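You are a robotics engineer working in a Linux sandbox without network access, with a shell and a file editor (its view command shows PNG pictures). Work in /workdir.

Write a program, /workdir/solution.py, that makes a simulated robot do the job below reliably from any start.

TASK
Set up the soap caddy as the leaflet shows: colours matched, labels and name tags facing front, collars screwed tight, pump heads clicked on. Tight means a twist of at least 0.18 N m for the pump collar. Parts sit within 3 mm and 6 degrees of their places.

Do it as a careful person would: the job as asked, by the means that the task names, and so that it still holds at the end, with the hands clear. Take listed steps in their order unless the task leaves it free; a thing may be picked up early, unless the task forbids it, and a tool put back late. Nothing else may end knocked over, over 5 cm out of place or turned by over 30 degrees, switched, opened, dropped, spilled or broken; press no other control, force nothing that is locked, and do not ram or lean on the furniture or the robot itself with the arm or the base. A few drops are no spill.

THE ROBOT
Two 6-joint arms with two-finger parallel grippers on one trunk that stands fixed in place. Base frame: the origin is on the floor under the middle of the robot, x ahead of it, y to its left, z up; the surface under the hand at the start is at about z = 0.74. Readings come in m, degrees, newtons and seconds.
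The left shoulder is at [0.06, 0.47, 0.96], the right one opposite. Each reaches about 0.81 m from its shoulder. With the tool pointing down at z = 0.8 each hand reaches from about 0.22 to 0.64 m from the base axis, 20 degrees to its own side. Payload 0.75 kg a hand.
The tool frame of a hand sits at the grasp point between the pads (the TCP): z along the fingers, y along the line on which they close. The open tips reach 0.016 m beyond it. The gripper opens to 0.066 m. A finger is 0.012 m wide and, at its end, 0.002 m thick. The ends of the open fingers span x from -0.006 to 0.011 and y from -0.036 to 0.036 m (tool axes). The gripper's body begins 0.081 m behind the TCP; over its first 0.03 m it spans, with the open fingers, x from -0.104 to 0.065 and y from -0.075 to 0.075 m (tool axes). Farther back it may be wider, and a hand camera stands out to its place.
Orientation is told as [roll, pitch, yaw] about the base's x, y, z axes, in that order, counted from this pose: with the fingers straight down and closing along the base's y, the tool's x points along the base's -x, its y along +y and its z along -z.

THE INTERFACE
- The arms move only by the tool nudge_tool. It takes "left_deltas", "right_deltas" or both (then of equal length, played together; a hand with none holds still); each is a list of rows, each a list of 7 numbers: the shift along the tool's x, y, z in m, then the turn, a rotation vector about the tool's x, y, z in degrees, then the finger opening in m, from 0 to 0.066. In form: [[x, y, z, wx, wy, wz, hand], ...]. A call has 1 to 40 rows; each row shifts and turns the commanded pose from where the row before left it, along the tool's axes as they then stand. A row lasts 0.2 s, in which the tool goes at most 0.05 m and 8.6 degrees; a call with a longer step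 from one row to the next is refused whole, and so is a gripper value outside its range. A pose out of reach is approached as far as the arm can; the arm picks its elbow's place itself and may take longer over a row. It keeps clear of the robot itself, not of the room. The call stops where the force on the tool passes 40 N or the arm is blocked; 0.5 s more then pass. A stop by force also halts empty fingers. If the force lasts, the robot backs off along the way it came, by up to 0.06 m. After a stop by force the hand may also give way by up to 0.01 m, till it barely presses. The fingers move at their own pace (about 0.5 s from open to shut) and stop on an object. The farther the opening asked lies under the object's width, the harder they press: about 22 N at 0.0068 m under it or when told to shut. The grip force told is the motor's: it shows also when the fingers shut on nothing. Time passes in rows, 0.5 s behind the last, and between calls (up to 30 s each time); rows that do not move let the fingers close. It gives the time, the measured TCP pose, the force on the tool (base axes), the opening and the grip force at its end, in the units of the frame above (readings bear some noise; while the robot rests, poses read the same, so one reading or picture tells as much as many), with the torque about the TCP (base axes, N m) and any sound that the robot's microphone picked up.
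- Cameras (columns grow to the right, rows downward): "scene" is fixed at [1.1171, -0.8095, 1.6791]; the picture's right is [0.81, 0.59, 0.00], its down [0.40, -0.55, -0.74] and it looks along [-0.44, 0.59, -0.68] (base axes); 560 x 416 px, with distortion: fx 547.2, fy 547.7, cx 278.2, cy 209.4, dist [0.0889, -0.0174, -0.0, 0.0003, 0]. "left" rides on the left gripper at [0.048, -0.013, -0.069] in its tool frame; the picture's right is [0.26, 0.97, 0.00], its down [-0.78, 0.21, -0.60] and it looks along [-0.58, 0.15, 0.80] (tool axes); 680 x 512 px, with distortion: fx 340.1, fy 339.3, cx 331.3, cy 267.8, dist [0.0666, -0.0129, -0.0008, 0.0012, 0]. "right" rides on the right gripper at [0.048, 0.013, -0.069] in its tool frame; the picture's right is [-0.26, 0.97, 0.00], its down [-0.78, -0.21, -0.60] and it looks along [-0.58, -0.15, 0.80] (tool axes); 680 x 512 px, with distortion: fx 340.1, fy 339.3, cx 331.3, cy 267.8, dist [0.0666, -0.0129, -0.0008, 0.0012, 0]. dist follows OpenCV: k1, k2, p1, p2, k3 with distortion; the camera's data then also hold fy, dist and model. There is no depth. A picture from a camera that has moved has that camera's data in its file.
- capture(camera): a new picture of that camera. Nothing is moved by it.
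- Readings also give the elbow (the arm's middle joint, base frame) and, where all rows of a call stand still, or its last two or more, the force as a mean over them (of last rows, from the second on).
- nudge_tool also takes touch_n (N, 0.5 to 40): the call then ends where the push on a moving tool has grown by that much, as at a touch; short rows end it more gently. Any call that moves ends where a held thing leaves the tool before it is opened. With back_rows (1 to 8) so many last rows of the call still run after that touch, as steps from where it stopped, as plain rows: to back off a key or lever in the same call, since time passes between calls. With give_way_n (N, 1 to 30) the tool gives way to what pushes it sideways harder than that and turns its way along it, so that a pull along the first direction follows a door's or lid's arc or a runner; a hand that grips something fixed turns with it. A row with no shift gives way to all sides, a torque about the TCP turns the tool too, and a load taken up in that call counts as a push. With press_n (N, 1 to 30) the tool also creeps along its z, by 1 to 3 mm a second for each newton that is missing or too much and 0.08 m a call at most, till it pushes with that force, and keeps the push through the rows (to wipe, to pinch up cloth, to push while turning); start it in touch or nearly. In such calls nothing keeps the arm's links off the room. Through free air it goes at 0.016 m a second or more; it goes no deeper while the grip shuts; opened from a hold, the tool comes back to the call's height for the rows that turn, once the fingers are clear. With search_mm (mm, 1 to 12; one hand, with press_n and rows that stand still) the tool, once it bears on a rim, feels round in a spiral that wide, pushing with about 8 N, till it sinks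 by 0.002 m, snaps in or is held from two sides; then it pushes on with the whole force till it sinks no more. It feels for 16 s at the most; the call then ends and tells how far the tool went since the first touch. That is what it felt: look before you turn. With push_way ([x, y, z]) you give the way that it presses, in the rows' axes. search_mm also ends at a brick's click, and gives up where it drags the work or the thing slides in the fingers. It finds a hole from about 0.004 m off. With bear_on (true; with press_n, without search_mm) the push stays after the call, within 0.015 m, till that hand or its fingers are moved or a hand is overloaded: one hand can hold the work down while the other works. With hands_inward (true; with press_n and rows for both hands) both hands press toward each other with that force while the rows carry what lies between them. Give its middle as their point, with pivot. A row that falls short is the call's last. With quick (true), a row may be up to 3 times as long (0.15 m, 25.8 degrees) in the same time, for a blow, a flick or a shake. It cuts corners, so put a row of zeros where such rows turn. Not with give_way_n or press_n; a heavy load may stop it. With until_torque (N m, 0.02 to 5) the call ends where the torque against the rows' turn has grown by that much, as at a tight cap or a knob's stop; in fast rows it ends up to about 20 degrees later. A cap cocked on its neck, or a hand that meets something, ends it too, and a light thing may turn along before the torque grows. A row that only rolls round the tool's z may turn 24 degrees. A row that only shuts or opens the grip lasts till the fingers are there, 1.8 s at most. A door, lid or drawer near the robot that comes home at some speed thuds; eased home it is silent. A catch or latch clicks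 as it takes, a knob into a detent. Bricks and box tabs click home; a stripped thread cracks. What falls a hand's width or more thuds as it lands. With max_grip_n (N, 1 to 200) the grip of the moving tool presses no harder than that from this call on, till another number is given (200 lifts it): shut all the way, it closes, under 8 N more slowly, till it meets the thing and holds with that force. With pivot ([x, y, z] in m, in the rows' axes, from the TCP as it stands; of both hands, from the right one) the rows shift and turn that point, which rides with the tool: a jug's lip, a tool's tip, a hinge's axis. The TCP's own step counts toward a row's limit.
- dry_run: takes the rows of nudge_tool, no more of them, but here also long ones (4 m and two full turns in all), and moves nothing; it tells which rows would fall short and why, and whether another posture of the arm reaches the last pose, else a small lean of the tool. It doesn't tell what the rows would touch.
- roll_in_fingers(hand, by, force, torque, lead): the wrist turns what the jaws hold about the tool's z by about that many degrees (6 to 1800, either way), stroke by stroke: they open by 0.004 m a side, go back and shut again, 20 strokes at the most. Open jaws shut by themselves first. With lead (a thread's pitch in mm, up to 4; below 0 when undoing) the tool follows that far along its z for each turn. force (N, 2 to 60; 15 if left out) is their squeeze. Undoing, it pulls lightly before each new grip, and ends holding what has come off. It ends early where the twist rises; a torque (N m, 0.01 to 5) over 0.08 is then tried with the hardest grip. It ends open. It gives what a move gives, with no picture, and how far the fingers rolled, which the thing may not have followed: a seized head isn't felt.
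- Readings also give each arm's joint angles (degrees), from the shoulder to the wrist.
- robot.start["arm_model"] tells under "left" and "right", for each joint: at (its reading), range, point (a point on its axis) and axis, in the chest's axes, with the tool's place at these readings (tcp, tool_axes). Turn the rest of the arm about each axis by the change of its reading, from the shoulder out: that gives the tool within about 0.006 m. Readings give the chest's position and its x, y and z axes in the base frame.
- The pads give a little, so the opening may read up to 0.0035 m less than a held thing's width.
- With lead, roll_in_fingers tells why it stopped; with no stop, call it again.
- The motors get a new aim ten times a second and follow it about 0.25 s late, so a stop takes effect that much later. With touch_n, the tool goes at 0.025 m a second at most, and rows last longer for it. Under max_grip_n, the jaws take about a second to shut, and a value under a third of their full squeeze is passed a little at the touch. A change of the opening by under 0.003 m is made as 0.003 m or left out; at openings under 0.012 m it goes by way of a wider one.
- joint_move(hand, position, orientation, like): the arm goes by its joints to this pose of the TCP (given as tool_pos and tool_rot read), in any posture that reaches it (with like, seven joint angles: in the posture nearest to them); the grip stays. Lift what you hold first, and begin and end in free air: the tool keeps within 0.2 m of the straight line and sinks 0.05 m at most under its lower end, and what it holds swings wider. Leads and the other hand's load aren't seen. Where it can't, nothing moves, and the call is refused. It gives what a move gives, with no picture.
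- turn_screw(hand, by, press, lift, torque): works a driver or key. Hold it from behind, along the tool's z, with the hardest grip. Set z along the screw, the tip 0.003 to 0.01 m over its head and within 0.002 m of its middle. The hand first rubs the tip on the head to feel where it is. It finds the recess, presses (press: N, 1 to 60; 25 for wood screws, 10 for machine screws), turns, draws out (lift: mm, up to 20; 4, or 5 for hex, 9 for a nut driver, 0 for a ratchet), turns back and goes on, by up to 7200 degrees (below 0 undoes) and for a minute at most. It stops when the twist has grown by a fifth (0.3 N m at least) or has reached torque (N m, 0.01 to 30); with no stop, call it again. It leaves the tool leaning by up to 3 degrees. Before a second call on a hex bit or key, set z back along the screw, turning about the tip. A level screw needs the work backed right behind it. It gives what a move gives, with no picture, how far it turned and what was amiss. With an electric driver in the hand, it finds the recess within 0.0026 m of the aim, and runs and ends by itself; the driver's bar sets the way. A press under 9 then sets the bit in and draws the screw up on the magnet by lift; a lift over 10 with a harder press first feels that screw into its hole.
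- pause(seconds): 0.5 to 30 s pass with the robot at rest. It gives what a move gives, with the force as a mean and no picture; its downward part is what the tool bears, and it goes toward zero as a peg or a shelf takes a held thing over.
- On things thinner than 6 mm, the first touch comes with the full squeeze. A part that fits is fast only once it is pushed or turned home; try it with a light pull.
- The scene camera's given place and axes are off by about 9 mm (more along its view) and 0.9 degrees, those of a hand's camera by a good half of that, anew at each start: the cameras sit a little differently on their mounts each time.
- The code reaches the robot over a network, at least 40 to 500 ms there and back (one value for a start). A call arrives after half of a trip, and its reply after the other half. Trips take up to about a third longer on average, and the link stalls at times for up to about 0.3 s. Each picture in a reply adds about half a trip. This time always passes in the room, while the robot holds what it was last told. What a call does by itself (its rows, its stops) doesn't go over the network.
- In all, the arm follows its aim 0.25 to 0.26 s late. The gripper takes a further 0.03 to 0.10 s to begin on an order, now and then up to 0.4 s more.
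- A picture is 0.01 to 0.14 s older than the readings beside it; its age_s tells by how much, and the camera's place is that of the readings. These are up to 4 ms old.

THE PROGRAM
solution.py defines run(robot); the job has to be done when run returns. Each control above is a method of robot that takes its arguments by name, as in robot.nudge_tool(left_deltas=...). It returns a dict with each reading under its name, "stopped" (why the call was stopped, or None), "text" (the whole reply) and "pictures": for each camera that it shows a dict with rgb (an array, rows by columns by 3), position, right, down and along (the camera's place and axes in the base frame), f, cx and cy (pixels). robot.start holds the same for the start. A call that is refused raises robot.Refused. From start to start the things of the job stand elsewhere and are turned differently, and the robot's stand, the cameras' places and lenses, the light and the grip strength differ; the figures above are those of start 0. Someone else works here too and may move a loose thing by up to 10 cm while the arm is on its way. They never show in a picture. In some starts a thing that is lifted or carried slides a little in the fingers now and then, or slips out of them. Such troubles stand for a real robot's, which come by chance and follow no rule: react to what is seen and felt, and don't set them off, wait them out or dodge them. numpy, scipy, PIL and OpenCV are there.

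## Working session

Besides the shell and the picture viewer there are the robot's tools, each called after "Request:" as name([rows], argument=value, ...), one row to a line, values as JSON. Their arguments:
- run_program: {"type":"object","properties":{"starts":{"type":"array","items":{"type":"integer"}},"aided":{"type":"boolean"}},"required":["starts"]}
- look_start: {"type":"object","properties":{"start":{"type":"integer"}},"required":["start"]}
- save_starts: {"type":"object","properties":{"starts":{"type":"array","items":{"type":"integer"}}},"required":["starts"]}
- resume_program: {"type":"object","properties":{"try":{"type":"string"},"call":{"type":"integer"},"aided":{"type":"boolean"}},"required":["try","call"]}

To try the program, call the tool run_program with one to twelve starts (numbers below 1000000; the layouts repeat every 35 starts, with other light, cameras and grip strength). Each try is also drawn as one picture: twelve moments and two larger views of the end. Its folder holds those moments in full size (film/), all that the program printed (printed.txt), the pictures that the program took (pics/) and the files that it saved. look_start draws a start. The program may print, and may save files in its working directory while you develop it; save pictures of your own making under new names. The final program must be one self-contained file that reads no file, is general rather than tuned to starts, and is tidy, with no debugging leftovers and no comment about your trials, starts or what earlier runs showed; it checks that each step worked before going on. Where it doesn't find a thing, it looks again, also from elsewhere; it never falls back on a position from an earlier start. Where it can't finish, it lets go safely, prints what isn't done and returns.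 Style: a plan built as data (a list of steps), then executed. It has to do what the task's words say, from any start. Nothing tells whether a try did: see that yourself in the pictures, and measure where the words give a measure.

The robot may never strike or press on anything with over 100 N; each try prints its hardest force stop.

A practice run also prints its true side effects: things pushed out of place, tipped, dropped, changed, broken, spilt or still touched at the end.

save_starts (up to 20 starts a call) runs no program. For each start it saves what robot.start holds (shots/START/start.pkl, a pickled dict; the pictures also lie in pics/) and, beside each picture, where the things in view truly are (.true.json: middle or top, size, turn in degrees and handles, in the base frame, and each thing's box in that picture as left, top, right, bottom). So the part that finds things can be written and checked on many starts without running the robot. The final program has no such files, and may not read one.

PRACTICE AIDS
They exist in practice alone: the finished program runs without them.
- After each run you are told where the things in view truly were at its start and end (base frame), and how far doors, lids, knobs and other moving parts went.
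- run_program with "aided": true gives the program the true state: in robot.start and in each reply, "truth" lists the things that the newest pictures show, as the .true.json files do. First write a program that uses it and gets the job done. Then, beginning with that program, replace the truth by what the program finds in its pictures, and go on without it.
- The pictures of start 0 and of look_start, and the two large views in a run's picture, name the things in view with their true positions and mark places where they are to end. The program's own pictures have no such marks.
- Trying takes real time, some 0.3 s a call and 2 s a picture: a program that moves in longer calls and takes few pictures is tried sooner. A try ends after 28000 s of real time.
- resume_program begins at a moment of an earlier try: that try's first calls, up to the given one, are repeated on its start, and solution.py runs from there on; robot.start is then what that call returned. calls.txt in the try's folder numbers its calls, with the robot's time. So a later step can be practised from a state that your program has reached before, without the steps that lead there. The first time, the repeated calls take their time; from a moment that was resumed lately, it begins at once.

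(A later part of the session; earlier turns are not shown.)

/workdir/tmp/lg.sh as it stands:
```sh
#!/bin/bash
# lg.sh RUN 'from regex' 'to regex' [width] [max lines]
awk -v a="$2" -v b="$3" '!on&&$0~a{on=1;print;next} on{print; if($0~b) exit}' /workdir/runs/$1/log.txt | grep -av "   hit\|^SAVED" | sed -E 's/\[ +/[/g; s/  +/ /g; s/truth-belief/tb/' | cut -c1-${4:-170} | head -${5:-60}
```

Request:
run_program(starts=[221,224,226,228,229,230,233,235,236,237,239,242], aided=true)

```text
start 221: the program ran to its end; ended at 2075 s after 1065 calls; force stops 0; side effects: none; picture: runs/069_start221/film.png
truly, at the start (base frame, m): square pump bottle middle [0.473, -0.214, 0.803], turned 98.0 degrees; name tag middle [0.567, -0.129, 0.762], turned 90.0 degrees; dip tube pump middle [0.448, 0.294, 0.819], turned 90.0 degrees; lock clip middle [0.65, -0.298, 0.75], turned 90.0 degrees; square pump bottle middle [0.472, -0.129, 0.803], turned 84.0 degrees; name tag middle [0.568, -0.299, 0.762], turned 90.0 degrees; dip tube pump middle [0.448, 0.366, 0.819], turned 90.0 degrees; lock clip middle [0.65, -0.213, 0.75], turned 90.0 degrees; square pump bottle middle [0.473, -0.299, 0.803], turned 94.0 degrees; name tag middle [0.568, -0.214, 0.762], turned 90.0 degrees; dip tube pump middle [0.448, 0.438, 0.819], turned 90.0 degrees; lock clip middle [0.649, -0.128, 0.75], turned 90.0 degrees; pump collar middle [0.546, 0.281, 0.752], turned 90.0 degrees; press-on pump head middle [0.639, 0.285, 0.754], turned 105.0 degrees; pump collar middle [0.545, 0.366, 0.752], turned 90.0 degrees; press-on pump head middle [0.639, 0.364, 0.754], turned 80.0 degrees
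truly, at the end (base frame, m): square pump bottle middle [0.46, -0.034, 0.807], turned 90.0 degrees; name tag middle [0.505, -0.032, 0.778], turned 91.0 degrees; lock clip middle [0.468, -0.034, 0.878], turned 89.0 degrees; square pump bottle middle [0.459, 0.038, 0.807], turned 91.0 degrees; name tag middle [0.504, 0.04, 0.778], turned 91.0 degrees; lock clip middle [0.467, 0.038, 0.878], turned 89.0 degrees; square pump bottle middle [0.458, 0.11, 0.807], turned 91.0 degrees; name tag middle [0.503, 0.111, 0.778], turned 91.0 degrees; lock clip middle [0.466, 0.11, 0.878], turned 90.0 degrees; pump collar middle [0.46, -0.034, 0.864], turned -11.0 degrees; press-on pump head middle [0.474, -0.033, 0.896], turned 91.0 degrees; pump collar middle [0.459, 0.038, 0.864], turned 19.0 degrees; press-on pump head middle [0.473, 0.038, 0.897], turned 93.0 degrees; pump collar middle [0.458, 0.11, 0.864], turned 81.0 degrees; press-on pump head middle [0.472, 0.111, 0.896], turned 91.0 degrees; yellow pyjama top middle [0.577, -0.454, 0.775], its own corners (two of the hem, then the upper outer ends) [[0.649, -0.456, 0.742], [0.591, -0.457, 0.741], [0.536, -0.365, 0.744], [0.64, -0.517, 0.741]], the middle of its top edge [0.478, -0.434, 0.742], 19% lying open

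start 224: the program ran to its end; ended at 1753 s after 991 calls; force stops 0; side effects: none; picture: runs/069_start224/film.png
truly, at the start (base frame, m): square pump bottle middle [0.472, -0.266, 0.803], turned 98.0 degrees; name tag middle [0.567, -0.181, 0.762], turned 90.0 degrees; dip tube pump middle [0.45, 0.242, 0.819], turned 90.0 degrees; lock clip middle [0.649, -0.351, 0.75], turned 90.0 degrees; square pump bottle middle [0.472, -0.181, 0.803], turned 84.0 degrees; name tag middle [0.567, -0.351, 0.762], turned 90.0 degrees; dip tube pump middle [0.451, 0.314, 0.819], turned 90.0 degrees; lock clip middle [0.649, -0.266, 0.75], turned 90.0 degrees; square pump bottle middle [0.472, -0.351, 0.803], turned 94.0 degrees; name tag middle [0.567, -0.266, 0.762], turned 90.0 degrees; dip tube pump middle [0.451, 0.386, 0.819], turned 90.0 degrees; lock clip middle [0.649, -0.181, 0.75], turned 90.0 degrees; pump collar middle [0.547, 0.229, 0.752], turned 90.0 degrees; press-on pump head middle [0.641, 0.232, 0.754], turned 105.0 degrees; pump collar middle [0.548, 0.314, 0.752], turned 90.0 degrees; press-on pump head middle [0.641, 0.312, 0.754], turned 80.0 degrees
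truly, at the end (base frame, m): square pump bottle middle [0.464, -0.083, 0.807], turned 92.0 degrees; name tag middle [0.509, -0.081, 0.778], turned 92.0 degrees; lock clip middle [0.472, -0.082, 0.878], turned 94.0 degrees; square pump bottle middle [0.461, -0.011, 0.807], turned 92.0 degrees; name tag middle [0.506, -0.009, 0.778], turned 92.0 degrees; lock clip middle [0.469, -0.011, 0.878], turned 92.0 degrees; square pump bottle middle [0.458, 0.06, 0.807], turned 92.0 degrees; name tag middle [0.504, 0.062, 0.778], turned 92.0 degrees; lock clip middle [0.465, 0.061, 0.878], turned 92.0 degrees; pump collar middle [0.464, -0.083, 0.864], turned -35.0 degrees; press-on pump head middle [0.478, -0.083, 0.896], turned 91.0 degrees; pump collar middle [0.461, -0.011, 0.864], turned 79.0 degrees; press-on pump head middle [0.475, -0.011, 0.896], turned 93.0 degrees; pump collar middle [0.458, 0.06, 0.864], turned 20.0 degrees; press-on pump head middle [0.472, 0.062, 0.896], turned 93.0 degrees; yellow pyjama top middle [0.576, -0.504, 0.774], its own corners (two of the hem, then the upper outer ends) [[0.649, -0.506, 0.742], [0.59, -0.507, 0.741], [0.536, -0.415, 0.744], [0.64, -0.567, 0.741]], the middle of its top edge [0.478, -0.484, 0.742], 19% lying open

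start 226: the program ran to its end; ended at 2012 s after 1001 calls; force stops 0; side effects: none; picture: runs/069_start226/film.png
truly, at the start (base frame, m): square pump bottle middle [0.494, -0.268, 0.803], turned 99.0 degrees; name tag middle [0.588, -0.181, 0.762], turned 91.0 degrees; dip tube pump middle [0.464, 0.24, 0.819], turned 91.0 degrees; lock clip middle [0.673, -0.35, 0.75], turned 91.0 degrees; square pump bottle middle [0.493, -0.183, 0.803], turned 85.0 degrees; name tag middle [0.591, -0.351, 0.762], turned 91.0 degrees; dip tube pump middle [0.463, 0.312, 0.819], turned 91.0 degrees; lock clip middle [0.672, -0.265, 0.75], turned 91.0 degrees; square pump bottle middle [0.496, -0.353, 0.803], turned 95.0 degrees; name tag middle [0.59, -0.266, 0.762], turned 91.0 degrees; dip tube pump middle [0.461, 0.384, 0.819], turned 91.0 degrees; lock clip middle [0.67, -0.18, 0.75], turned 91.0 degrees; pump collar middle [0.561, 0.229, 0.752], turned 91.0 degrees; press-on pump head middle [0.654, 0.234, 0.754], turned 106.0 degrees; pump collar middle [0.56, 0.314, 0.752], turned 91.0 degrees; press-on pump head middle [0.627, 0.337, 0.754], turned 157.0 degrees
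truly, at the end (base frame, m): square pump bottle middle [0.478, -0.085, 0.807], turned 91.0 degrees; name tag middle [0.523, -0.084, 0.778], turned 91.0 degrees; lock clip middle [0.487, -0.084, 0.878], turned 94.0 degrees; square pump bottle middle [0.476, -0.013, 0.807], turned 91.0 degrees; name tag middle [0.522, -0.013, 0.778], turned 91.0 degrees; lock clip middle [0.483, -0.012, 0.878], turned 92.0 degrees; square pump bottle middle [0.475, 0.059, 0.807], turned 91.0 degrees; name tag middle [0.52, 0.06, 0.778], turned 91.0 degrees; lock clip middle [0.482, 0.058, 0.878], turned 89.0 degrees; pump collar middle [0.478, -0.085, 0.864], turned -70.0 degrees; press-on pump head middle [0.491, -0.085, 0.896], turned 91.0 degrees; pump collar middle [0.476, -0.013, 0.864], turned -13.0 degrees; press-on pump head middle [0.49, -0.013, 0.896], turned 90.0 degrees; pump collar middle [0.475, 0.059, 0.864], turned 21.0 degrees; press-on pump head middle [0.489, 0.059, 0.896], turned 92.0 degrees; yellow pyjama top middle [0.576, -0.504, 0.774], its own corners (two of the hem, then the upper outer ends) [[0.649, -0.506, 0.742], [0.59, -0.507, 0.741], [0.536, -0.415, 0.744], [0.64, -0.567, 0.741]], the middle of its top edge [0.478, -0.484, 0.742], 19% lying open

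start 228: the program ran to its end; ended at 1733 s after 941 calls; force stops 0; side effects: none; picture: runs/069_start228/film.png
truly, at the start (base frame, m): square pump bottle middle [0.472, -0.318, 0.803], turned 99.0 degrees; name tag middle [0.566, -0.232, 0.762], turned 91.0 degrees; dip tube pump middle [0.445, 0.19, 0.819], turned 91.0 degrees; lock clip middle [0.65, -0.401, 0.75], turned 91.0 degrees; square pump bottle middle [0.471, -0.233, 0.803], turned 85.0 degrees; name tag middle [0.568, -0.402, 0.762], turned 91.0 degrees; dip tube pump middle [0.444, 0.262, 0.819], turned 91.0 degrees; lock clip middle [0.649, -0.316, 0.75], turned 91.0 degrees; square pump bottle middle [0.473, -0.403, 0.803], turned 95.0 degrees; name tag middle [0.567, -0.317, 0.762], turned 91.0 degrees; dip tube pump middle [0.443, 0.334, 0.819], turned 91.0 degrees; lock clip middle [0.648, -0.231, 0.75], turned 91.0 degrees; pump collar middle [0.542, 0.178, 0.752], turned 91.0 degrees; press-on pump head middle [0.635, 0.182, 0.754], turned 106.0 degrees; pump collar middle [0.541, 0.263, 0.752], turned 91.0 degrees; press-on pump head middle [0.635, 0.261, 0.754], turned 81.0 degrees
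truly, at the end (base frame, m): square pump bottle middle [0.457, -0.07, 0.807], turned 88.0 degrees; name tag middle [0.502, -0.071, 0.778], turned 88.0 degrees; lock clip middle [0.464, -0.07, 0.878], turned 88.0 degrees; square pump bottle middle [0.458, 0.001, 0.807], turned 88.0 degrees; name tag middle [0.503, 0.0, 0.778], turned 88.0 degrees; lock clip middle [0.466, 0.002, 0.878], turned 93.0 degrees; square pump bottle middle [0.461, 0.074, 0.807], turned 88.0 degrees; name tag middle [0.506, 0.072, 0.778], turned 88.0 degrees; lock clip middle [0.468, 0.074, 0.878], turned 91.0 degrees; pump collar middle [0.457, -0.07, 0.864], turned -40.0 degrees; press-on pump head middle [0.471, -0.071, 0.896], turned 87.0 degrees; pump collar middle [0.458, 0.001, 0.864], turned 106.0 degrees; press-on pump head middle [0.472, 0.001, 0.896], turned 88.0 degrees; pump collar middle [0.461, 0.074, 0.864], turned 77.0 degrees; press-on pump head middle [0.474, 0.075, 0.896], turned 92.0 degrees; yellow pyjama top middle [0.576, -0.554, 0.774], its own corners (two of the hem, then the upper outer ends) [[0.649, -0.556, 0.742], [0.59, -0.557, 0.741], [0.536, -0.465, 0.744], [0.64, -0.617, 0.741]], the middle of its top edge [0.478, -0.534, 0.742], 19% lying open

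start 229: the program ran to its end; ended at 2098 s after 1072 calls; force stops 0; side effects: none; picture: runs/069_start229/film.png
truly, at the start (base frame, m): square pump bottle middle [0.526, -0.247, 0.803], turned 98.0 degrees; name tag middle [0.621, -0.162, 0.762], turned 90.0 degrees; dip tube pump middle [0.504, 0.261, 0.819], turned 90.0 degrees; lock clip middle [0.703, -0.333, 0.75], turned 90.0 degrees; square pump bottle middle [0.526, -0.162, 0.803], turned 84.0 degrees; name tag middle [0.621, -0.333, 0.762], turned 90.0 degrees; dip tube pump middle [0.504, 0.333, 0.819], turned 90.0 degrees; lock clip middle [0.703, -0.248, 0.75], turned 90.0 degrees; square pump bottle middle [0.525, -0.332, 0.803], turned 94.0 degrees; name tag middle [0.621, -0.248, 0.762], turned 90.0 degrees; dip tube pump middle [0.504, 0.405, 0.819], turned 90.0 degrees; lock clip middle [0.703, -0.163, 0.75], turned 90.0 degrees; pump collar middle [0.601, 0.248, 0.752], turned 90.0 degrees; press-on pump head middle [0.694, 0.251, 0.754], turned 105.0 degrees; pump collar middle [0.615, 0.324, 0.752], turned -75.0 degrees; press-on pump head middle [0.694, 0.33, 0.754], turned 80.0 degrees
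truly, at the end (base frame, m): square pump bottle middle [0.517, -0.015, 0.807], turned 91.0 degrees; name tag middle [0.561, -0.014, 0.778], turned 91.0 degrees; lock clip middle [0.524, -0.015, 0.878], turned 90.0 degrees; square pump bottle middle [0.516, 0.058, 0.807], turned 90.0 degrees; name tag middle [0.561, 0.058, 0.778], turned 91.0 degrees; dip tube pump middle [0.516, 0.058, 0.827], turned 144.0 degrees; lock clip middle [0.524, 0.058, 0.878], turned 92.0 degrees; square pump bottle middle [0.515, 0.129, 0.807], turned 90.0 degrees; name tag middle [0.56, 0.13, 0.778], turned 91.0 degrees; dip tube pump middle [0.515, 0.129, 0.827], turned 121.0 degrees; lock clip middle [0.522, 0.13, 0.878], turned 91.0 degrees; pump collar middle [0.517, -0.015, 0.864], turned -42.0 degrees; press-on pump head middle [0.719, 0.306, 0.754], turned 100.0 degrees; pump collar middle [0.516, 0.058, 0.864], turned 124.0 degrees; press-on pump head middle [0.693, 0.33, 0.754], turned 80.0 degrees; pump collar middle [0.515, 0.129, 0.864], turned 78.0 degrees
Could not click a head onto the teal bottle: the head cannot be brought to its place.
Not done: click a head onto the teal bottle; see that the orange lock clip sits right; click a head onto the orange bottle; see that the purple lock clip sits right; click a head onto the purple bottle; see that the teal bottle's head faces front; see that the orange bottle's head faces front; see that the purple bottle's head faces front; see that the purple lock clip is still on; see that the orange lock clip is still on; see that the teal lock clip is still on; take the hands away

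start 230: the program ran to its end; ended at 2086 s after 1120 calls; force stops 0; side effects: none; picture: runs/069_start230/film.png
truly, at the start (base frame, m): square pump bottle middle [0.477, -0.249, 0.803], turned 98.0 degrees; name tag middle [0.572, -0.165, 0.762], turned 89.0 degrees; dip tube pump middle [0.459, 0.259, 0.819], turned 90.0 degrees; lock clip middle [0.653, -0.335, 0.75], turned 89.0 degrees; square pump bottle middle [0.477, -0.164, 0.803], turned 84.0 degrees; name tag middle [0.571, -0.335, 0.762], turned 89.0 degrees; dip tube pump middle [0.459, 0.331, 0.819], turned 90.0 degrees; lock clip middle [0.654, -0.25, 0.75], turned 89.0 degrees; square pump bottle middle [0.476, -0.334, 0.803], turned 93.0 degrees; name tag middle [0.572, -0.25, 0.762], turned 89.0 degrees; dip tube pump middle [0.46, 0.403, 0.819], turned 90.0 degrees; lock clip middle [0.654, -0.165, 0.75], turned 89.0 degrees; pump collar middle [0.556, 0.246, 0.752], turned 90.0 degrees; press-on pump head middle [0.649, 0.248, 0.754], turned 105.0 degrees; pump collar middle [0.567, 0.323, 0.752], turned -85.0 degrees; press-on pump head middle [0.65, 0.328, 0.754], turned 80.0 degrees
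truly, at the end (base frame, m): square pump bottle middle [0.465, -0.065, 0.807], turned 90.0 degrees; name tag middle [0.51, -0.065, 0.778], turned 88.0 degrees; lock clip middle [0.472, -0.063, 0.878], turned 95.0 degrees; square pump bottle middle [0.467, 0.007, 0.807], turned 89.0 degrees; name tag middle [0.511, 0.007, 0.778], turned 89.0 degrees; lock clip middle [0.474, 0.007, 0.878], turned 93.0 degrees; square pump bottle middle [0.468, 0.079, 0.807], turned 89.0 degrees; name tag middle [0.513, 0.078, 0.778], turned 89.0 degrees; lock clip middle [0.475, 0.08, 0.878], turned 88.0 degrees; pump collar middle [0.465, -0.065, 0.864], turned -38.0 degrees; press-on pump head middle [0.479, -0.065, 0.896], turned 88.0 degrees; pump collar middle [0.467, 0.007, 0.864], turned -39.0 degrees; press-on pump head middle [0.481, 0.006, 0.896], turned 89.0 degrees; pump collar middle [0.468, 0.079, 0.864], turned 77.0 degrees; press-on pump head middle [0.481, 0.079, 0.896], turned 89.0 degrees; yellow pyjama top middle [0.577, -0.504, 0.775], its own corners (two of the hem, then the upper outer ends) [[0.649, -0.506, 0.742], [0.59, -0.507, 0.741], [0.536, -0.415, 0.744], [0.64, -0.567, 0.741]], the middle of its top edge [0.478, -0.484, 0.742], 19% lying open

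start 233: the program ran to its end; ended at 1972 s after 1090 calls; force stops 0; side effects: none; picture: runs/069_start233/film.png
truly, at the start (base frame, m): square pump bottle middle [0.48, -0.362, 0.803], turned 98.0 degrees; name tag middle [0.575, -0.278, 0.762], turned 90.0 degrees; dip tube pump middle [0.459, 0.146, 0.819], turned 90.0 degrees; lock clip middle [0.657, -0.448, 0.75], turned 90.0 degrees; square pump bottle middle [0.48, -0.277, 0.803], turned 84.0 degrees; name tag middle [0.575, -0.448, 0.762], turned 90.0 degrees; dip tube pump middle [0.459, 0.218, 0.819], turned 90.0 degrees; lock clip middle [0.657, -0.363, 0.75], turned 90.0 degrees; square pump bottle middle [0.48, -0.447, 0.803], turned 94.0 degrees; name tag middle [0.575, -0.363, 0.762], turned 90.0 degrees; dip tube pump middle [0.459, 0.29, 0.819], turned 90.0 degrees; lock clip middle [0.657, -0.278, 0.75], turned 90.0 degrees; pump collar middle [0.556, 0.133, 0.752], turned 90.0 degrees; press-on pump head middle [0.649, 0.136, 0.754], turned 105.0 degrees; pump collar middle [0.556, 0.218, 0.752], turned 90.0 degrees; press-on pump head middle [0.65, 0.215, 0.754], turned 80.0 degrees
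truly, at the end (base frame, m): square pump bottle middle [0.468, -0.108, 0.807], turned 88.0 degrees; name tag middle [0.514, -0.109, 0.778], turned 88.0 degrees; lock clip middle [0.476, -0.107, 0.878], turned 88.0 degrees; square pump bottle middle [0.471, -0.036, 0.807], turned 88.0 degrees; name tag middle [0.516, -0.037, 0.778], turned 88.0 degrees; lock clip middle [0.478, -0.037, 0.878], turned 86.0 degrees; square pump bottle middle [0.473, 0.036, 0.807], turned 88.0 degrees; name tag middle [0.519, 0.034, 0.778], turned 88.0 degrees; lock clip middle [0.48, 0.036, 0.878], turned 89.0 degrees; pump collar middle [0.468, -0.108, 0.864], turned -74.0 degrees; press-on pump head middle [0.482, -0.108, 0.896], turned 89.0 degrees; pump collar middle [0.471, -0.036, 0.864], turned 14.0 degrees; press-on pump head middle [0.485, -0.037, 0.896], turned 85.0 degrees; pump collar middle [0.473, 0.036, 0.864], turned 76.0 degrees; press-on pump head middle [0.487, 0.035, 0.896], turned 87.0 degrees; yellow pyjama top middle [0.576, -0.604, 0.775], its own corners (two of the hem, then the upper outer ends) [[0.649, -0.606, 0.742], [0.59, -0.607, 0.741], [0.536, -0.515, 0.744], [0.64, -0.667, 0.741]], the middle of its top edge [0.478, -0.584, 0.742], 19% lying open

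start 235: the program ran to its end; ended at 1934 s after 1024 calls; force stops 0; side effects: none; picture: runs/069_start235/film.png
truly, at the start (base frame, m): square pump bottle middle [0.485, -0.259, 0.803], turned 98.0 degrees; name tag middle [0.58, -0.173, 0.762], turned 90.0 degrees; dip tube pump middle [0.46, 0.249, 0.819], turned 90.0 degrees; lock clip middle [0.663, -0.343, 0.75], turned 90.0 degrees; square pump bottle middle [0.485, -0.174, 0.803], turned 84.0 degrees; name tag middle [0.581, -0.343, 0.762], turned 90.0 degrees; dip tube pump middle [0.46, 0.321, 0.819], turned 90.0 degrees; lock clip middle [0.662, -0.258, 0.75], turned 90.0 degrees; square pump bottle middle [0.486, -0.344, 0.803], turned 94.0 degrees; name tag middle [0.581, -0.258, 0.762], turned 90.0 degrees; dip tube pump middle [0.459, 0.393, 0.819], turned 90.0 degrees; lock clip middle [0.662, -0.172, 0.75], turned 90.0 degrees; pump collar middle [0.557, 0.237, 0.752], turned 90.0 degrees; press-on pump head middle [0.65, 0.241, 0.754], turned 105.0 degrees; pump collar middle [0.557, 0.322, 0.752], turned 90.0 degrees; press-on pump head middle [0.65, 0.32, 0.754], turned 80.0 degrees
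truly, at the end (base frame, m): square pump bottle middle [0.477, -0.075, 0.807], turned 91.0 degrees; name tag middle [0.523, -0.075, 0.778], turned 91.0 degrees; lock clip middle [0.484, -0.075, 0.878], turned 92.0 degrees; square pump bottle middle [0.476, -0.003, 0.807], turned 91.0 degrees; name tag middle [0.521, -0.003, 0.778], turned 91.0 degrees; lock clip middle [0.483, -0.003, 0.878], turned 91.0 degrees; square pump bottle middle [0.475, 0.069, 0.807], turned 91.0 degrees; name tag middle [0.52, 0.069, 0.778], turned 91.0 degrees; lock clip middle [0.483, 0.068, 0.878], turned 89.0 degrees; pump collar middle [0.477, -0.075, 0.864], turned -31.0 degrees; press-on pump head middle [0.491, -0.075, 0.896], turned 91.0 degrees; pump collar middle [0.476, -0.003, 0.864], turned -12.0 degrees; press-on pump head middle [0.49, -0.003, 0.896], turned 91.0 degrees; pump collar middle [0.475, 0.069, 0.864], turned 79.0 degrees; press-on pump head middle [0.488, 0.069, 0.896], turned 90.0 degrees; yellow pyjama top middle [0.577, -0.504, 0.775], its own corners (two of the hem, then the upper outer ends) [[0.649, -0.506, 0.742], [0.591, -0.507, 0.741], [0.536, -0.415, 0.744], [0.64, -0.567, 0.741]], the middle of its top edge [0.478, -0.484, 0.742], 19% lying open

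start 236: the program ran to its end; ended at 1823 s after 1012 calls; force stops 0; side effects: none; picture: runs/069_start236/film.png
truly, at the start (base frame, m): square pump bottle middle [0.49, -0.256, 0.803], turned 100.0 degrees; name tag middle [0.582, -0.168, 0.762], turned 92.0 degrees; dip tube pump middle [0.452, 0.251, 0.819], turned 92.0 degrees; lock clip middle [0.669, -0.335, 0.75], turned 92.0 degrees; square pump bottle middle [0.487, -0.171, 0.803], turned 86.0 degrees; name tag middle [0.588, -0.338, 0.762], turned 92.0 degrees; dip tube pump middle [0.449, 0.323, 0.819], turned 92.0 degrees; lock clip middle [0.667, -0.25, 0.75], turned 92.0 degrees; square pump bottle middle [0.492, -0.341, 0.803], turned 96.0 degrees; name tag middle [0.585, -0.253, 0.762], turned 92.0 degrees; dip tube pump middle [0.447, 0.395, 0.819], turned 92.0 degrees; lock clip middle [0.664, -0.165, 0.75], turned 92.0 degrees; pump collar middle [0.549, 0.241, 0.752], turned 92.0 degrees; press-on pump head middle [0.642, 0.248, 0.754], turned 107.0 degrees; pump collar middle [0.546, 0.326, 0.752], turned 92.0 degrees; press-on pump head middle [0.615, 0.336, 0.754], turned 77.0 degrees
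truly, at the end (base frame, m): square pump bottle middle [0.476, -0.077, 0.807], turned 90.0 degrees; name tag middle [0.522, -0.077, 0.778], turned 90.0 degrees; lock clip middle [0.483, -0.077, 0.878], turned 84.0 degrees; square pump bottle middle [0.478, -0.005, 0.807], turned 90.0 degrees; name tag middle [0.522, -0.005, 0.778], turned 90.0 degrees; lock clip middle [0.485, -0.006, 0.878], turned 86.0 degrees; square pump bottle middle [0.478, 0.067, 0.807], turned 90.0 degrees; name tag middle [0.523, 0.066, 0.778], turned 89.0 degrees; lock clip middle [0.485, 0.066, 0.878], turned 88.0 degrees; pump collar middle [0.476, -0.077, 0.864], turned -43.0 degrees; press-on pump head middle [0.49, -0.076, 0.896], turned 89.0 degrees; pump collar middle [0.478, -0.005, 0.864], turned 109.0 degrees; press-on pump head middle [0.491, -0.005, 0.896], turned 90.0 degrees; pump collar middle [0.478, 0.067, 0.864], turned 78.0 degrees; press-on pump head middle [0.491, 0.066, 0.896], turned 89.0 degrees; yellow pyjama top middle [0.577, -0.504, 0.775], its own corners (two of the hem, then the upper outer ends) [[0.649, -0.506, 0.742], [0.591, -0.507, 0.741], [0.536, -0.415, 0.744], [0.64, -0.567, 0.741]], the middle of its top edge [0.478, -0.484, 0.742], 19% lying open

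start 237: the program ran to its end; ended at 2203 s after 1131 calls; force stops 0; side effects: none; picture: runs/069_start237/film.png
truly, at the start (base frame, m): square pump bottle middle [0.467, -0.245, 0.803], turned 97.0 degrees; name tag middle [0.563, -0.161, 0.762], turned 89.0 degrees; dip tube pump middle [0.452, 0.263, 0.819], turned 89.0 degrees; lock clip middle [0.643, -0.332, 0.75], turned 89.0 degrees; square pump bottle middle [0.468, -0.16, 0.803], turned 83.0 degrees; name tag middle [0.561, -0.331, 0.762], turned 89.0 degrees; dip tube pump middle [0.453, 0.335, 0.819], turned 89.0 degrees; lock clip middle [0.644, -0.247, 0.75], turned 89.0 degrees; square pump bottle middle [0.466, -0.33, 0.803], turned 93.0 degrees; name tag middle [0.562, -0.246, 0.762], turned 89.0 degrees; dip tube pump middle [0.454, 0.407, 0.819], turned 89.0 degrees; lock clip middle [0.645, -0.162, 0.75], turned 89.0 degrees; pump collar middle [0.549, 0.249, 0.752], turned 89.0 degrees; press-on pump head middle [0.642, 0.251, 0.754], turned 104.0 degrees; pump collar middle [0.55, 0.334, 0.752], turned 89.0 degrees; press-on pump head middle [0.643, 0.331, 0.754], turned 79.0 degrees
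truly, at the end (base frame, m): square pump bottle middle [0.46, -0.009, 0.807], turned 92.0 degrees; name tag middle [0.505, -0.007, 0.778], turned 91.0 degrees; lock clip middle [0.467, -0.009, 0.878], turned 92.0 degrees; square pump bottle middle [0.457, 0.063, 0.807], turned 92.0 degrees; name tag middle [0.502, 0.065, 0.778], turned 92.0 degrees; lock clip middle [0.464, 0.062, 0.878], turned 92.0 degrees; square pump bottle middle [0.455, 0.135, 0.807], turned 92.0 degrees; name tag middle [0.5, 0.137, 0.778], turned 92.0 degrees; lock clip middle [0.461, 0.134, 0.878], turned 88.0 degrees; pump collar middle [0.46, -0.009, 0.864], turned -69.0 degrees; press-on pump head middle [0.473, -0.009, 0.896], turned 92.0 degrees; pump collar middle [0.457, 0.063, 0.864], turned 22.0 degrees; press-on pump head middle [0.47, 0.063, 0.896], turned 92.0 degrees; pump collar middle [0.455, 0.135, 0.864], turned 22.0 degrees; press-on pump head middle [0.469, 0.135, 0.896], turned 91.0 degrees; yellow pyjama top middle [0.577, -0.504, 0.775], its own corners (two of the hem, then the upper outer ends) [[0.649, -0.506, 0.742], [0.591, -0.507, 0.741], [0.536, -0.415, 0.744], [0.64, -0.567, 0.741]], the middle of its top edge [0.478, -0.484, 0.742], 19% lying open

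start 239: the program ran to its end; ended at 2338 s after 1205 calls; force stops 0; side effects: none; picture: runs/069_start239/film.png
truly, at the start (base frame, m): square pump bottle middle [0.441, -0.164, 0.803], turned 99.0 degrees; name tag middle [0.535, -0.078, 0.762], turned 91.0 degrees; dip tube pump middle [0.411, 0.343, 0.819], turned 91.0 degrees; lock clip middle [0.62, -0.246, 0.75], turned 91.0 degrees; square pump bottle middle [0.44, -0.079, 0.803], turned 85.0 degrees; name tag middle [0.538, -0.248, 0.762], turned 91.0 degrees; dip tube pump middle [0.41, 0.415, 0.819], turned 91.0 degrees; lock clip middle [0.619, -0.161, 0.75], turned 91.0 degrees; square pump bottle middle [0.443, -0.249, 0.803], turned 95.0 degrees; name tag middle [0.537, -0.163, 0.762], turned 91.0 degrees; dip tube pump middle [0.409, 0.487, 0.819], turned 91.0 degrees; lock clip middle [0.617, -0.076, 0.75], turned 91.0 degrees; pump collar middle [0.508, 0.332, 0.752], turned 91.0 degrees; press-on pump head middle [0.601, 0.337, 0.754], turned 106.0 degrees; pump collar middle [0.507, 0.417, 0.752], turned 91.0 degrees; press-on pump head middle [0.6, 0.416, 0.754], turned 81.0 degrees
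truly, at the end (base frame, m): square pump bottle middle [0.426, 0.017, 0.807], turned 93.0 degrees; name tag middle [0.471, 0.02, 0.778], turned 93.0 degrees; lock clip middle [0.432, 0.019, 0.878], turned 95.0 degrees; square pump bottle middle [0.422, 0.09, 0.807], turned 94.0 degrees; name tag middle [0.467, 0.092, 0.778], turned 93.0 degrees; lock clip middle [0.429, 0.089, 0.878], turned 93.0 degrees; square pump bottle middle [0.419, 0.162, 0.807], turned 93.0 degrees; name tag middle [0.464, 0.163, 0.778], turned 93.0 degrees; pump collar middle [0.426, 0.017, 0.864], turned 23.0 degrees; press-on pump head middle [0.439, 0.019, 0.896], turned 95.0 degrees; pump collar middle [0.422, 0.09, 0.864], turned 40.0 degrees; press-on pump head middle [0.436, 0.09, 0.896], turned 93.0 degrees; pump collar middle [0.419, 0.162, 0.864], turned -161.0 degrees; press-on pump head middle [0.432, 0.162, 0.896], turned 93.0 degrees; yellow pyjama top middle [0.527, -0.404, 0.775], its own corners (two of the hem, then the upper outer ends) [[0.599, -0.406, 0.742], [0.541, -0.407, 0.741], [0.486, -0.315, 0.744], [0.59, -0.467, 0.741]], the middle of its top edge [0.428, -0.384, 0.742], 19% lying open; pump parts tray middle [0.522, 0.417, 0.799], turned 91.0 degrees

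start 242: the program ran to its end; ended at 2370 s after 1118 calls; force stops 0; side effects: none; picture: runs/069_start242/film.png
truly, at the start (base frame, m): square pump bottle middle [0.481, -0.162, 0.803], turned 99.0 degrees; name tag middle [0.575, -0.076, 0.762], turned 91.0 degrees; dip tube pump middle [0.453, 0.345, 0.819], turned 91.0 degrees; lock clip middle [0.659, -0.246, 0.75], turned 91.0 degrees; square pump bottle middle [0.48, -0.077, 0.803], turned 85.0 degrees; name tag middle [0.577, -0.246, 0.762], turned 91.0 degrees; dip tube pump middle [0.453, 0.417, 0.819], turned 91.0 degrees; lock clip middle [0.658, -0.161, 0.75], turned 91.0 degrees; square pump bottle middle [0.482, -0.247, 0.803], turned 95.0 degrees; name tag middle [0.576, -0.161, 0.762], turned 91.0 degrees; dip tube pump middle [0.452, 0.489, 0.819], turned 91.0 degrees; lock clip middle [0.657, -0.076, 0.75], turned 91.0 degrees; pump collar middle [0.551, 0.333, 0.752], turned 91.0 degrees; press-on pump head middle [0.644, 0.338, 0.754], turned 106.0 degrees; pump collar middle [0.55, 0.418, 0.752], turned 91.0 degrees; press-on pump head middle [0.643, 0.417, 0.754], turned 81.0 degrees
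truly, at the end (base frame, m): square pump bottle middle [0.473, 0.014, 0.807], turned 92.0 degrees; name tag middle [0.518, 0.017, 0.778], turned 92.0 degrees; lock clip middle [0.479, 0.015, 0.878], turned 97.0 degrees; square pump bottle middle [0.47, 0.086, 0.807], turned 92.0 degrees; name tag middle [0.516, 0.089, 0.778], turned 92.0 degrees; lock clip middle [0.477, 0.087, 0.878], turned 94.0 degrees; square pump bottle middle [0.468, 0.158, 0.807], turned 91.0 degrees; name tag middle [0.514, 0.16, 0.778], turned 92.0 degrees; lock clip middle [0.476, 0.158, 0.878], turned 90.0 degrees; pump collar middle [0.473, 0.014, 0.864], turned -17.0 degrees; press-on pump head middle [0.486, 0.014, 0.896], turned 91.0 degrees; pump collar middle [0.47, 0.086, 0.864], turned 23.0 degrees; press-on pump head middle [0.484, 0.087, 0.896], turned 93.0 degrees; pump collar middle [0.468, 0.158, 0.864], turned -13.0 degrees; press-on pump head middle [0.482, 0.159, 0.896], turned 91.0 degrees; yellow pyjama top middle [0.577, -0.404, 0.775], its own corners (two of the hem, then the upper outer ends) [[0.649, -0.406, 0.742], [0.591, -0.407, 0.741], [0.536, -0.315, 0.744], [0.64, -0.467, 0.741]], the middle of its top edge [0.478, -0.384, 0.742], 19% lying open
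```

```bash
cd /workdir; grep -aH "^TROUBLE\|^FAILED" runs/069_start*/log.txt | cut -c10-170; grep -aH "confirm" runs/069_start*/log.txt | cut -c10-200
```

```text
start221/log.txt:TROUBLE stand the teal bottle in its pocket : the teal bottle is not where it was 269
start221/log.txt:TROUBLE see that the teal lock clip sits right : the teal clip does not sit as it should 892
start221/log.txt:TROUBLE see that the orange lock clip sits right : the orange clip does not sit as it should 959
start226/log.txt:TROUBLE click a head onto the orange bottle : the head is not where it was 854
start229/log.txt:TROUBLE click a head onto the teal bottle : the head is not where it was 1050
start229/log.txt:TROUBLE click a head onto the teal bottle : the head cannot be brought to its place 1062
start229/log.txt:TROUBLE click a head onto the teal bottle : the head cannot be brought to its place 1064
start229/log.txt:TROUBLE click a head onto the teal bottle : the head cannot be brought to its place 1066
start229/log.txt:TROUBLE click a head onto the teal bottle : the head cannot be brought to its place 1068
start229/log.txt:FAILED Could not click a head onto the teal bottle: the head cannot be brought to its place.
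start229/log.txt:FAILED Not done: click a head onto the teal bottle; see that the orange lock clip sits right; click a head onto the orange bottle; see that the 
start230/log.txt:TROUBLE click a head onto the orange bottle : the head does not go into its place 928
start230/log.txt:TROUBLE see that the teal bottle's head faces front : the head does not sit as it should 1065
start230/log.txt:TROUBLE see that the orange bottle's head faces front : the head does not sit as it should 1096
start233/log.txt:TROUBLE put a collar on the orange bottle : the collar is not where it was 462
start233/log.txt:TROUBLE see that the teal lock clip sits right : the teal clip does not sit as it should 835
start233/log.txt:TROUBLE see that the teal lock clip sits right : the teal clip does not sit as it should 861
start233/log.txt:TROUBLE see that the teal lock clip sits right : the teal clip does not sit as it should 888
start233/log.txt:TROUBLE see that the orange lock clip sits right : the orange clip does not sit as it should 961
start235/log.txt:TROUBLE put the teal name tag into its slot : the teal tag slipped out of the fingers 185
start235/log.txt:TROUBLE see that the teal bottle's head faces front : the head does not sit as it should 996
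start237/log.txt:TROUBLE put a pump into the teal bottle : the pump is not where it was 375
start237/log.txt:TROUBLE put a pump into the orange bottle : the pump is not where it was 415
start237/log.txt:TROUBLE put a pump into the purple bottle : the pump is not where it was 458
start237/log.txt:TROUBLE see that the orange lock clip sits right : the orange clip does not sit as it should 1019
start239/log.txt:TROUBLE put the teal name tag into its slot : the teal tag is not where it was 183
start239/log.txt:TROUBLE put a collar on the orange bottle : the collar slipped out of the fingers 537
start239/log.txt:TROUBLE screw the orange bottle's collar tight : the left arm was held up: stopped in row 24 (left hand): the held thing left the tool; the comm
start239/log.txt:TROUBLE see that the purple lock clip sits right : the purple clip does not sit as it should 1084
start239/log.txt:TROUBLE click a head onto the purple bottle : the head is not where it was 1093
start239/log.txt:TROUBLE see that the orange bottle's head faces front : the head does not sit as it should 1181
start242/log.txt:TROUBLE put a collar on the teal bottle : the collar is not where it was 454
start242/log.txt:TROUBLE screw the purple bottle's collar tight : the left arm was held up: stopped in row 20 (left hand): the held thing left the tool; the comm
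start221/log.txt:   confirm purple clip [ 2.58 -0.45 -0.02  0.01 -0.01 -2.5 ] truth-belief [-1.4   0.15 -0.3 ] TRUE c(1,0,-1d) c(1,0,-2d) c(1,-0,-1d) h(1,1,1d) h(1,-1,2d) h(1,1,0d)
start221/log.txt:   confirm orange clip [ 0.42  0.33 -0.01  0.    0.02 -2.69] truth-belief [ 0.5   0.05 -0.3 ] TRUE c(1,0,-1d) c(1,0,-2d) c(1,-0,-1d) h(1,1,1d) h(1,-1,2d) h(1,1,0d)
start221/log.txt:   confirm teal clip [ 1.22 -0.71 -0.06 -0.    0.03 -0.06] truth-belief [ 0.02  0.53 -0.01] TRUE c(1,0,-1d) c(1,0,-2d) c(1,-0,-1d) h(1,1,1d) h(1,-1,2d) h(1,1,0d)
start224/log.txt:   confirm purple clip [-0.33  0.75 -0.08  0.01  0.02 -0.65] truth-belief [-0.24  0.16 -0.  ] TRUE c(1,1,2d) c(1,-0,0d) c(0,1,0d) h(1,-0,-1d) h(1,-1,1d)
start224/log.txt:   confirm orange clip [ 1.03  0.73 -0.09 -0.02 -0.    0.89] truth-belief [-0.42  0.26 -0.19] TRUE c(1,1,2d) c(1,-0,0d) c(0,1,0d) h(1,-0,-1d) h(1,-1,1d) h(1,1,1d)
start224/log.txt:   confirm teal clip [ 0.34  0.7   0.02 -0.   -0.01  1.92] truth-belief [ 0.56  0.78 -0.08] TRUE c(1,1,2d) c(1,-0,0d) c(0,1,0d) h(1,-0,-1d) h(1,-1,1d) h(1,1,1d)
start226/log.txt:   confirm purple clip [ 2.85  0.32  0.01  0.02 -0.01 -4.04] truth-belief [-2.51  0.28 -0.36] TRUE c(2,0,3d) c(0,1,1d) c(0,-1,-2d) h(-0,-0,0d) h(1,-0,-1d)
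start226/log.txt:   confirm orange clip [ 0.16  0.4  -0.13  0.01 -0.01  2.21] truth-belief [ 0.47  1.3  -0.31] TRUE c(2,0,3d) c(0,1,1d) c(0,-1,-2d) h(-0,-0,0d) h(1,-0,-1d) h(1,-0,1d)
start226/log.txt:   confirm teal clip [ 0.36  1.51 -0.16  0.02  0.04  2.23] truth-belief [ 2.2  -0.07 -0.05] TRUE c(2,0,3d) c(0,1,1d) c(0,-1,-2d) h(-0,-0,0d) h(1,-0,-1d) h(1,-0,1d)
start228/log.txt:   confirm purple clip [-0.25  0.45  0.    0.    0.02  0.49] truth-belief [ 1.18 -0.68 -0.06] TRUE c(0,0,0d) c(1,1,5d) c(0,-0,3d) h(1,-0,-1d) h(1,0,0d) h(-0,1,4d)
start228/log.txt:   confirm orange clip [ 0.58  0.76 -0.11 -0.01  0.05  4.31] truth-belief [ 1.25 -0.63 -0.17] TRUE c(0,0,0d) c(1,1,5d) c(0,-0,3d) h(1,-0,-1d) h(1,0,0d) h(-0,1,4d)
start228/log.txt:   confirm teal clip [-0.08 -0.5   0.1  -0.   -0.01  0.54] truth-belief [ 1.09  0.62 -0.01] TRUE c(0,0,0d) c(1,1,5d) c(0,-0,3d) h(1,-0,-1d) h(1,0,0d) h(-0,1,4d)
start230/log.txt:   confirm purple clip [ 0.87  0.52 -0.11  0.02  0.06 -1.8 ] truth-belief [ 0.33  0.51 -0.15] TRUE c(0,1,5d) c(0,-0,4d) c(0,1,-1d) h(1,0,-2d) h(1,-1,0d) h(-0,0,0d)
start230/log.txt:   confirm orange clip [ 0.27  0.86 -0.04  0.    0.02  2.38] truth-belief [ 0.7  -0.48 -0.4 ] TRUE c(0,1,5d) c(0,-0,4d) c(0,1,-1d) h(1,0,-2d) h(1,-1,0d) h(-0,0,0d)
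start230/log.txt:   confirm teal clip [ 0.63  1.04 -0.03 -0.03  0.01  5.58] truth-belief [ 0.1   0.71 -0.14] TRUE c(0,1,5d) c(0,-0,4d) c(0,1,-1d) h(1,0,-2d) h(1,-1,0d) h(-0,0,0d)
start233/log.txt:   confirm purple clip [-0.55  1.21 -0.03 -0.    0.04 -0.73] truth-belief [ 0.62 -1.17 -0.25] TRUE c(1,1,0d) c(0,-1,-2d) c(0,0,1d) h(1,0,1d) h(1,0,-3d)
start233/log.txt:   confirm orange clip [ 0.02  0.17  0.03  0.01  0.03 -0.57] truth-belief [ 0.14 -0.49 -0.2 ] TRUE c(1,1,0d) c(0,-1,-2d) c(0,0,1d) h(1,0,1d) h(1,0,-3d) h(1,-0,-1d)
start233/log.txt:   confirm teal clip [ 0.67  0.38  0.1   0.   -0.02  1.08] truth-belief [-0.13  0.47 -0.  ] TRUE c(1,1,0d) c(0,-1,-2d) c(0,0,1d) h(1,0,1d) h(1,0,-3d) h(1,-0,-1d)
start235/log.txt:   confirm purple clip [ 0.91  0.04 -0.16  0.03  0.03 -3.42] truth-belief [-1.69  0.4  -0.17] TRUE c(0,-0,1d) c(0,-0,0d) c(1,-1,-2d) h(1,-0,0d) h(1,-0,0d)
start235/log.txt:   confirm orange clip [-0.3  -0.36 -0.09 -0.01  0.02 -1.63] truth-belief [-1.72  1.42 -0.15] TRUE c(0,-0,1d) c(0,-0,0d) c(1,-1,-2d) h(1,-0,0d) h(1,-0,0d)
start235/log.txt:   confirm teal clip [ 0.54  0.08 -0.03 -0.02  0.03  1.64] truth-belief [-2.47  0.79  0.04] TRUE c(0,-0,1d) c(0,-0,0d) c(1,-1,-2d) h(1,-0,0d) h(1,-0,0d) h(-0,0,-1d)
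start236/log.txt:   confirm purple clip [ 2.41 -0.3  -0.12  0.    0.07 -1.36] truth-belief [-1.94  0.03 -0.42] TRUE c(0,1,-6d) c(0,-1,-4d) c(0,-1,-2d) h(1,1,-1d) h(-0,0,0d)
start236/log.txt:   confirm orange clip [-0.02  0.07 -0.08  0.04  0.03 -2.39] truth-belief [ 0.57  0.51 -0.22] TRUE c(0,1,-6d) c(0,-1,-4d) c(0,-1,-2d) h(1,1,-1d) h(-0,0,0d) h(-0,-1,-1d)
start236/log.txt:   confirm teal clip [-0.97  0.05 -0.03  0.01 -0.02 -2.85] truth-belief [ 0.47  1.25 -0.07] TRUE c(0,1,-6d) c(0,-1,-4d) c(0,-1,-2d) h(1,1,-1d) h(-0,0,0d) h(-0,-1,-1d)
start237/log.txt:   confirm purple clip [ 0.02 -0.52 -0.11  0.    0.07 -2.93] truth-belief [0.09 1.   0.1 ] TRUE c(0,-0,0d) c(0,-1,0d) c(-1,-1,-4d) h(-0,-0,0d) h(-0,-0,0d)
start237/log.txt:   confirm orange clip [ 0.14 -0.35 -0.03  0.01  0.02  0.73] truth-belief [ 0.62  0.65 -0.16] TRUE c(0,-0,0d) c(0,-1,0d) c(-1,-1,-4d) h(-0,-0,0d) h(-0,-0,0d)
start237/log.txt:   confirm teal clip [ 1.03  0.14  0.14  0.   -0.03  0.45] truth-belief [-0.37  0.91 -0.04] TRUE c(0,-0,0d) c(0,-1,0d) c(-1,-1,-4d) h(-0,-0,0d) h(-0,-0,0d) h(1,-0,-1d)
start239/log.txt:   confirm purple clip [-0.06  0.56  0.01  0.01  0.   -1.33] truth-belief [ 0.85 -0.36 -0.14] TRUE c(-1,1,2d) c(0,-1,-1d) c(0,-0,-1d) h(-0,1,2d) h(1,-1,-1d) h(-0,-1,0d)
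start239/log.txt:   confirm orange clip [ 0.24 -0.33 -0.03  0.01  0.03 -0.75] truth-belief [-0.15 -0.36 -0.22] TRUE c(-1,1,2d) c(0,-1,-1d) c(0,-0,-1d) h(-0,1,2d) h(1,-1,-1d) h(-0,-1,0d)
start239/log.txt:   confirm teal clip [-0.49  0.78  0.07  0.   -0.    1.46] truth-belief [ 0.27  0.37 -0.23] TRUE c(-1,1,2d) c(0,-1,-1d) c(0,-0,-1d) h(-0,1,2d) h(1,-1,-1d) h(-0,-1,0d)
start242/log.txt:   confirm purple clip [ 2.2   0.11 -0.02  0.    0.02 -1.34] truth-belief [-1.53 -0.74 -0.18] TRUE c(-1,0,5d) c(0,1,2d) c(1,-0,-1d) h(-0,-0,-1d) h(1,0,1d) h(1,1,0d)
start242/log.txt:   confirm orange clip [-0.36  0.72 -0.17  0.    0.05  0.35] truth-belief [-0.01 -0.45 -0.06] TRUE c(-1,0,5d) c(0,1,2d) c(1,-0,-1d) h(-0,-0,-1d) h(1,0,1d) h(1,1,0d)
start242/log.txt:   confirm teal clip [-0.01  0.11  0.04 -0.01 -0.02  4.78] truth-belief [-0.13 -0.02  0.06] TRUE c(-1,0,5d) c(0,1,2d) c(1,-0,-1d) h(-0,-0,-1d) h(1,0,1d) h(1,1,0d)
```

```bash
cd /workdir && tmp/lg.sh 069_start229 'STEP 25' 'DONE' 200 70 | grep -av "hit"
```

```text
STEP 25 click a head onto the teal bottle call 1047 t 2043.9 cpu 368
== head left lean 30 az 165 down w23.6 cost 0.87 [-49.23 -56.68 145.27] passes 0
 look 353 sighted tool [0.25 0.53 -0.99 -0.07 -0.02 0.1 ] l head:0.00 0.2s
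TROUBLE click a head onto the teal bottle : the head is not where it was 1050
 review head
 look 354 locate tool [0.96 0.24 0.14 -0.06 -0.22 0.19] l head:0.00 0.2s
 look 355 locate tool [-0.77 -0.27 0.62 0.02 0.19 -0.21] l caddy:0.62 head:0.00 0.3s
 look 356 survey tool [-0.1 -0.06 -0.38 0.13 -0.03 -0.09] l tray:1.00 tray:1.00 rack:1.00 caddy:0.81 0.4s
 look 357 survey tool [0.29 0.62 -0.28 0.14 -0.07 -0. ] l tray:0.99 0.1s
 look 358 survey tool [-0.18 0.03 0. 0.09 -0.02 -0.07] l tray:1.00 tray:1.00 caddy:0.83 0.3s
TROUBLE click a head onto the teal bottle : the head cannot be brought to its place 1062
TROUBLE click a head onto the teal bottle : the head cannot be brought to its place 1064
TROUBLE click a head onto the teal bottle : the head cannot be brought to its place 1066
TROUBLE click a head onto the teal bottle : the head cannot be brought to its place 1068
FAILED Could not click a head onto the teal bottle: the head cannot be brought to its place.
STEP 36 take the hands away call 1068 t 2088.5 cpu 376
FAILED Not done: click a head onto the teal bottle; see that the orange lock clip sits right; click a head onto the orange bottle; see that the purple lock clip sits right; click a head onto the purpl
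DONE call 1072 t 2097.5 cpu 376
```

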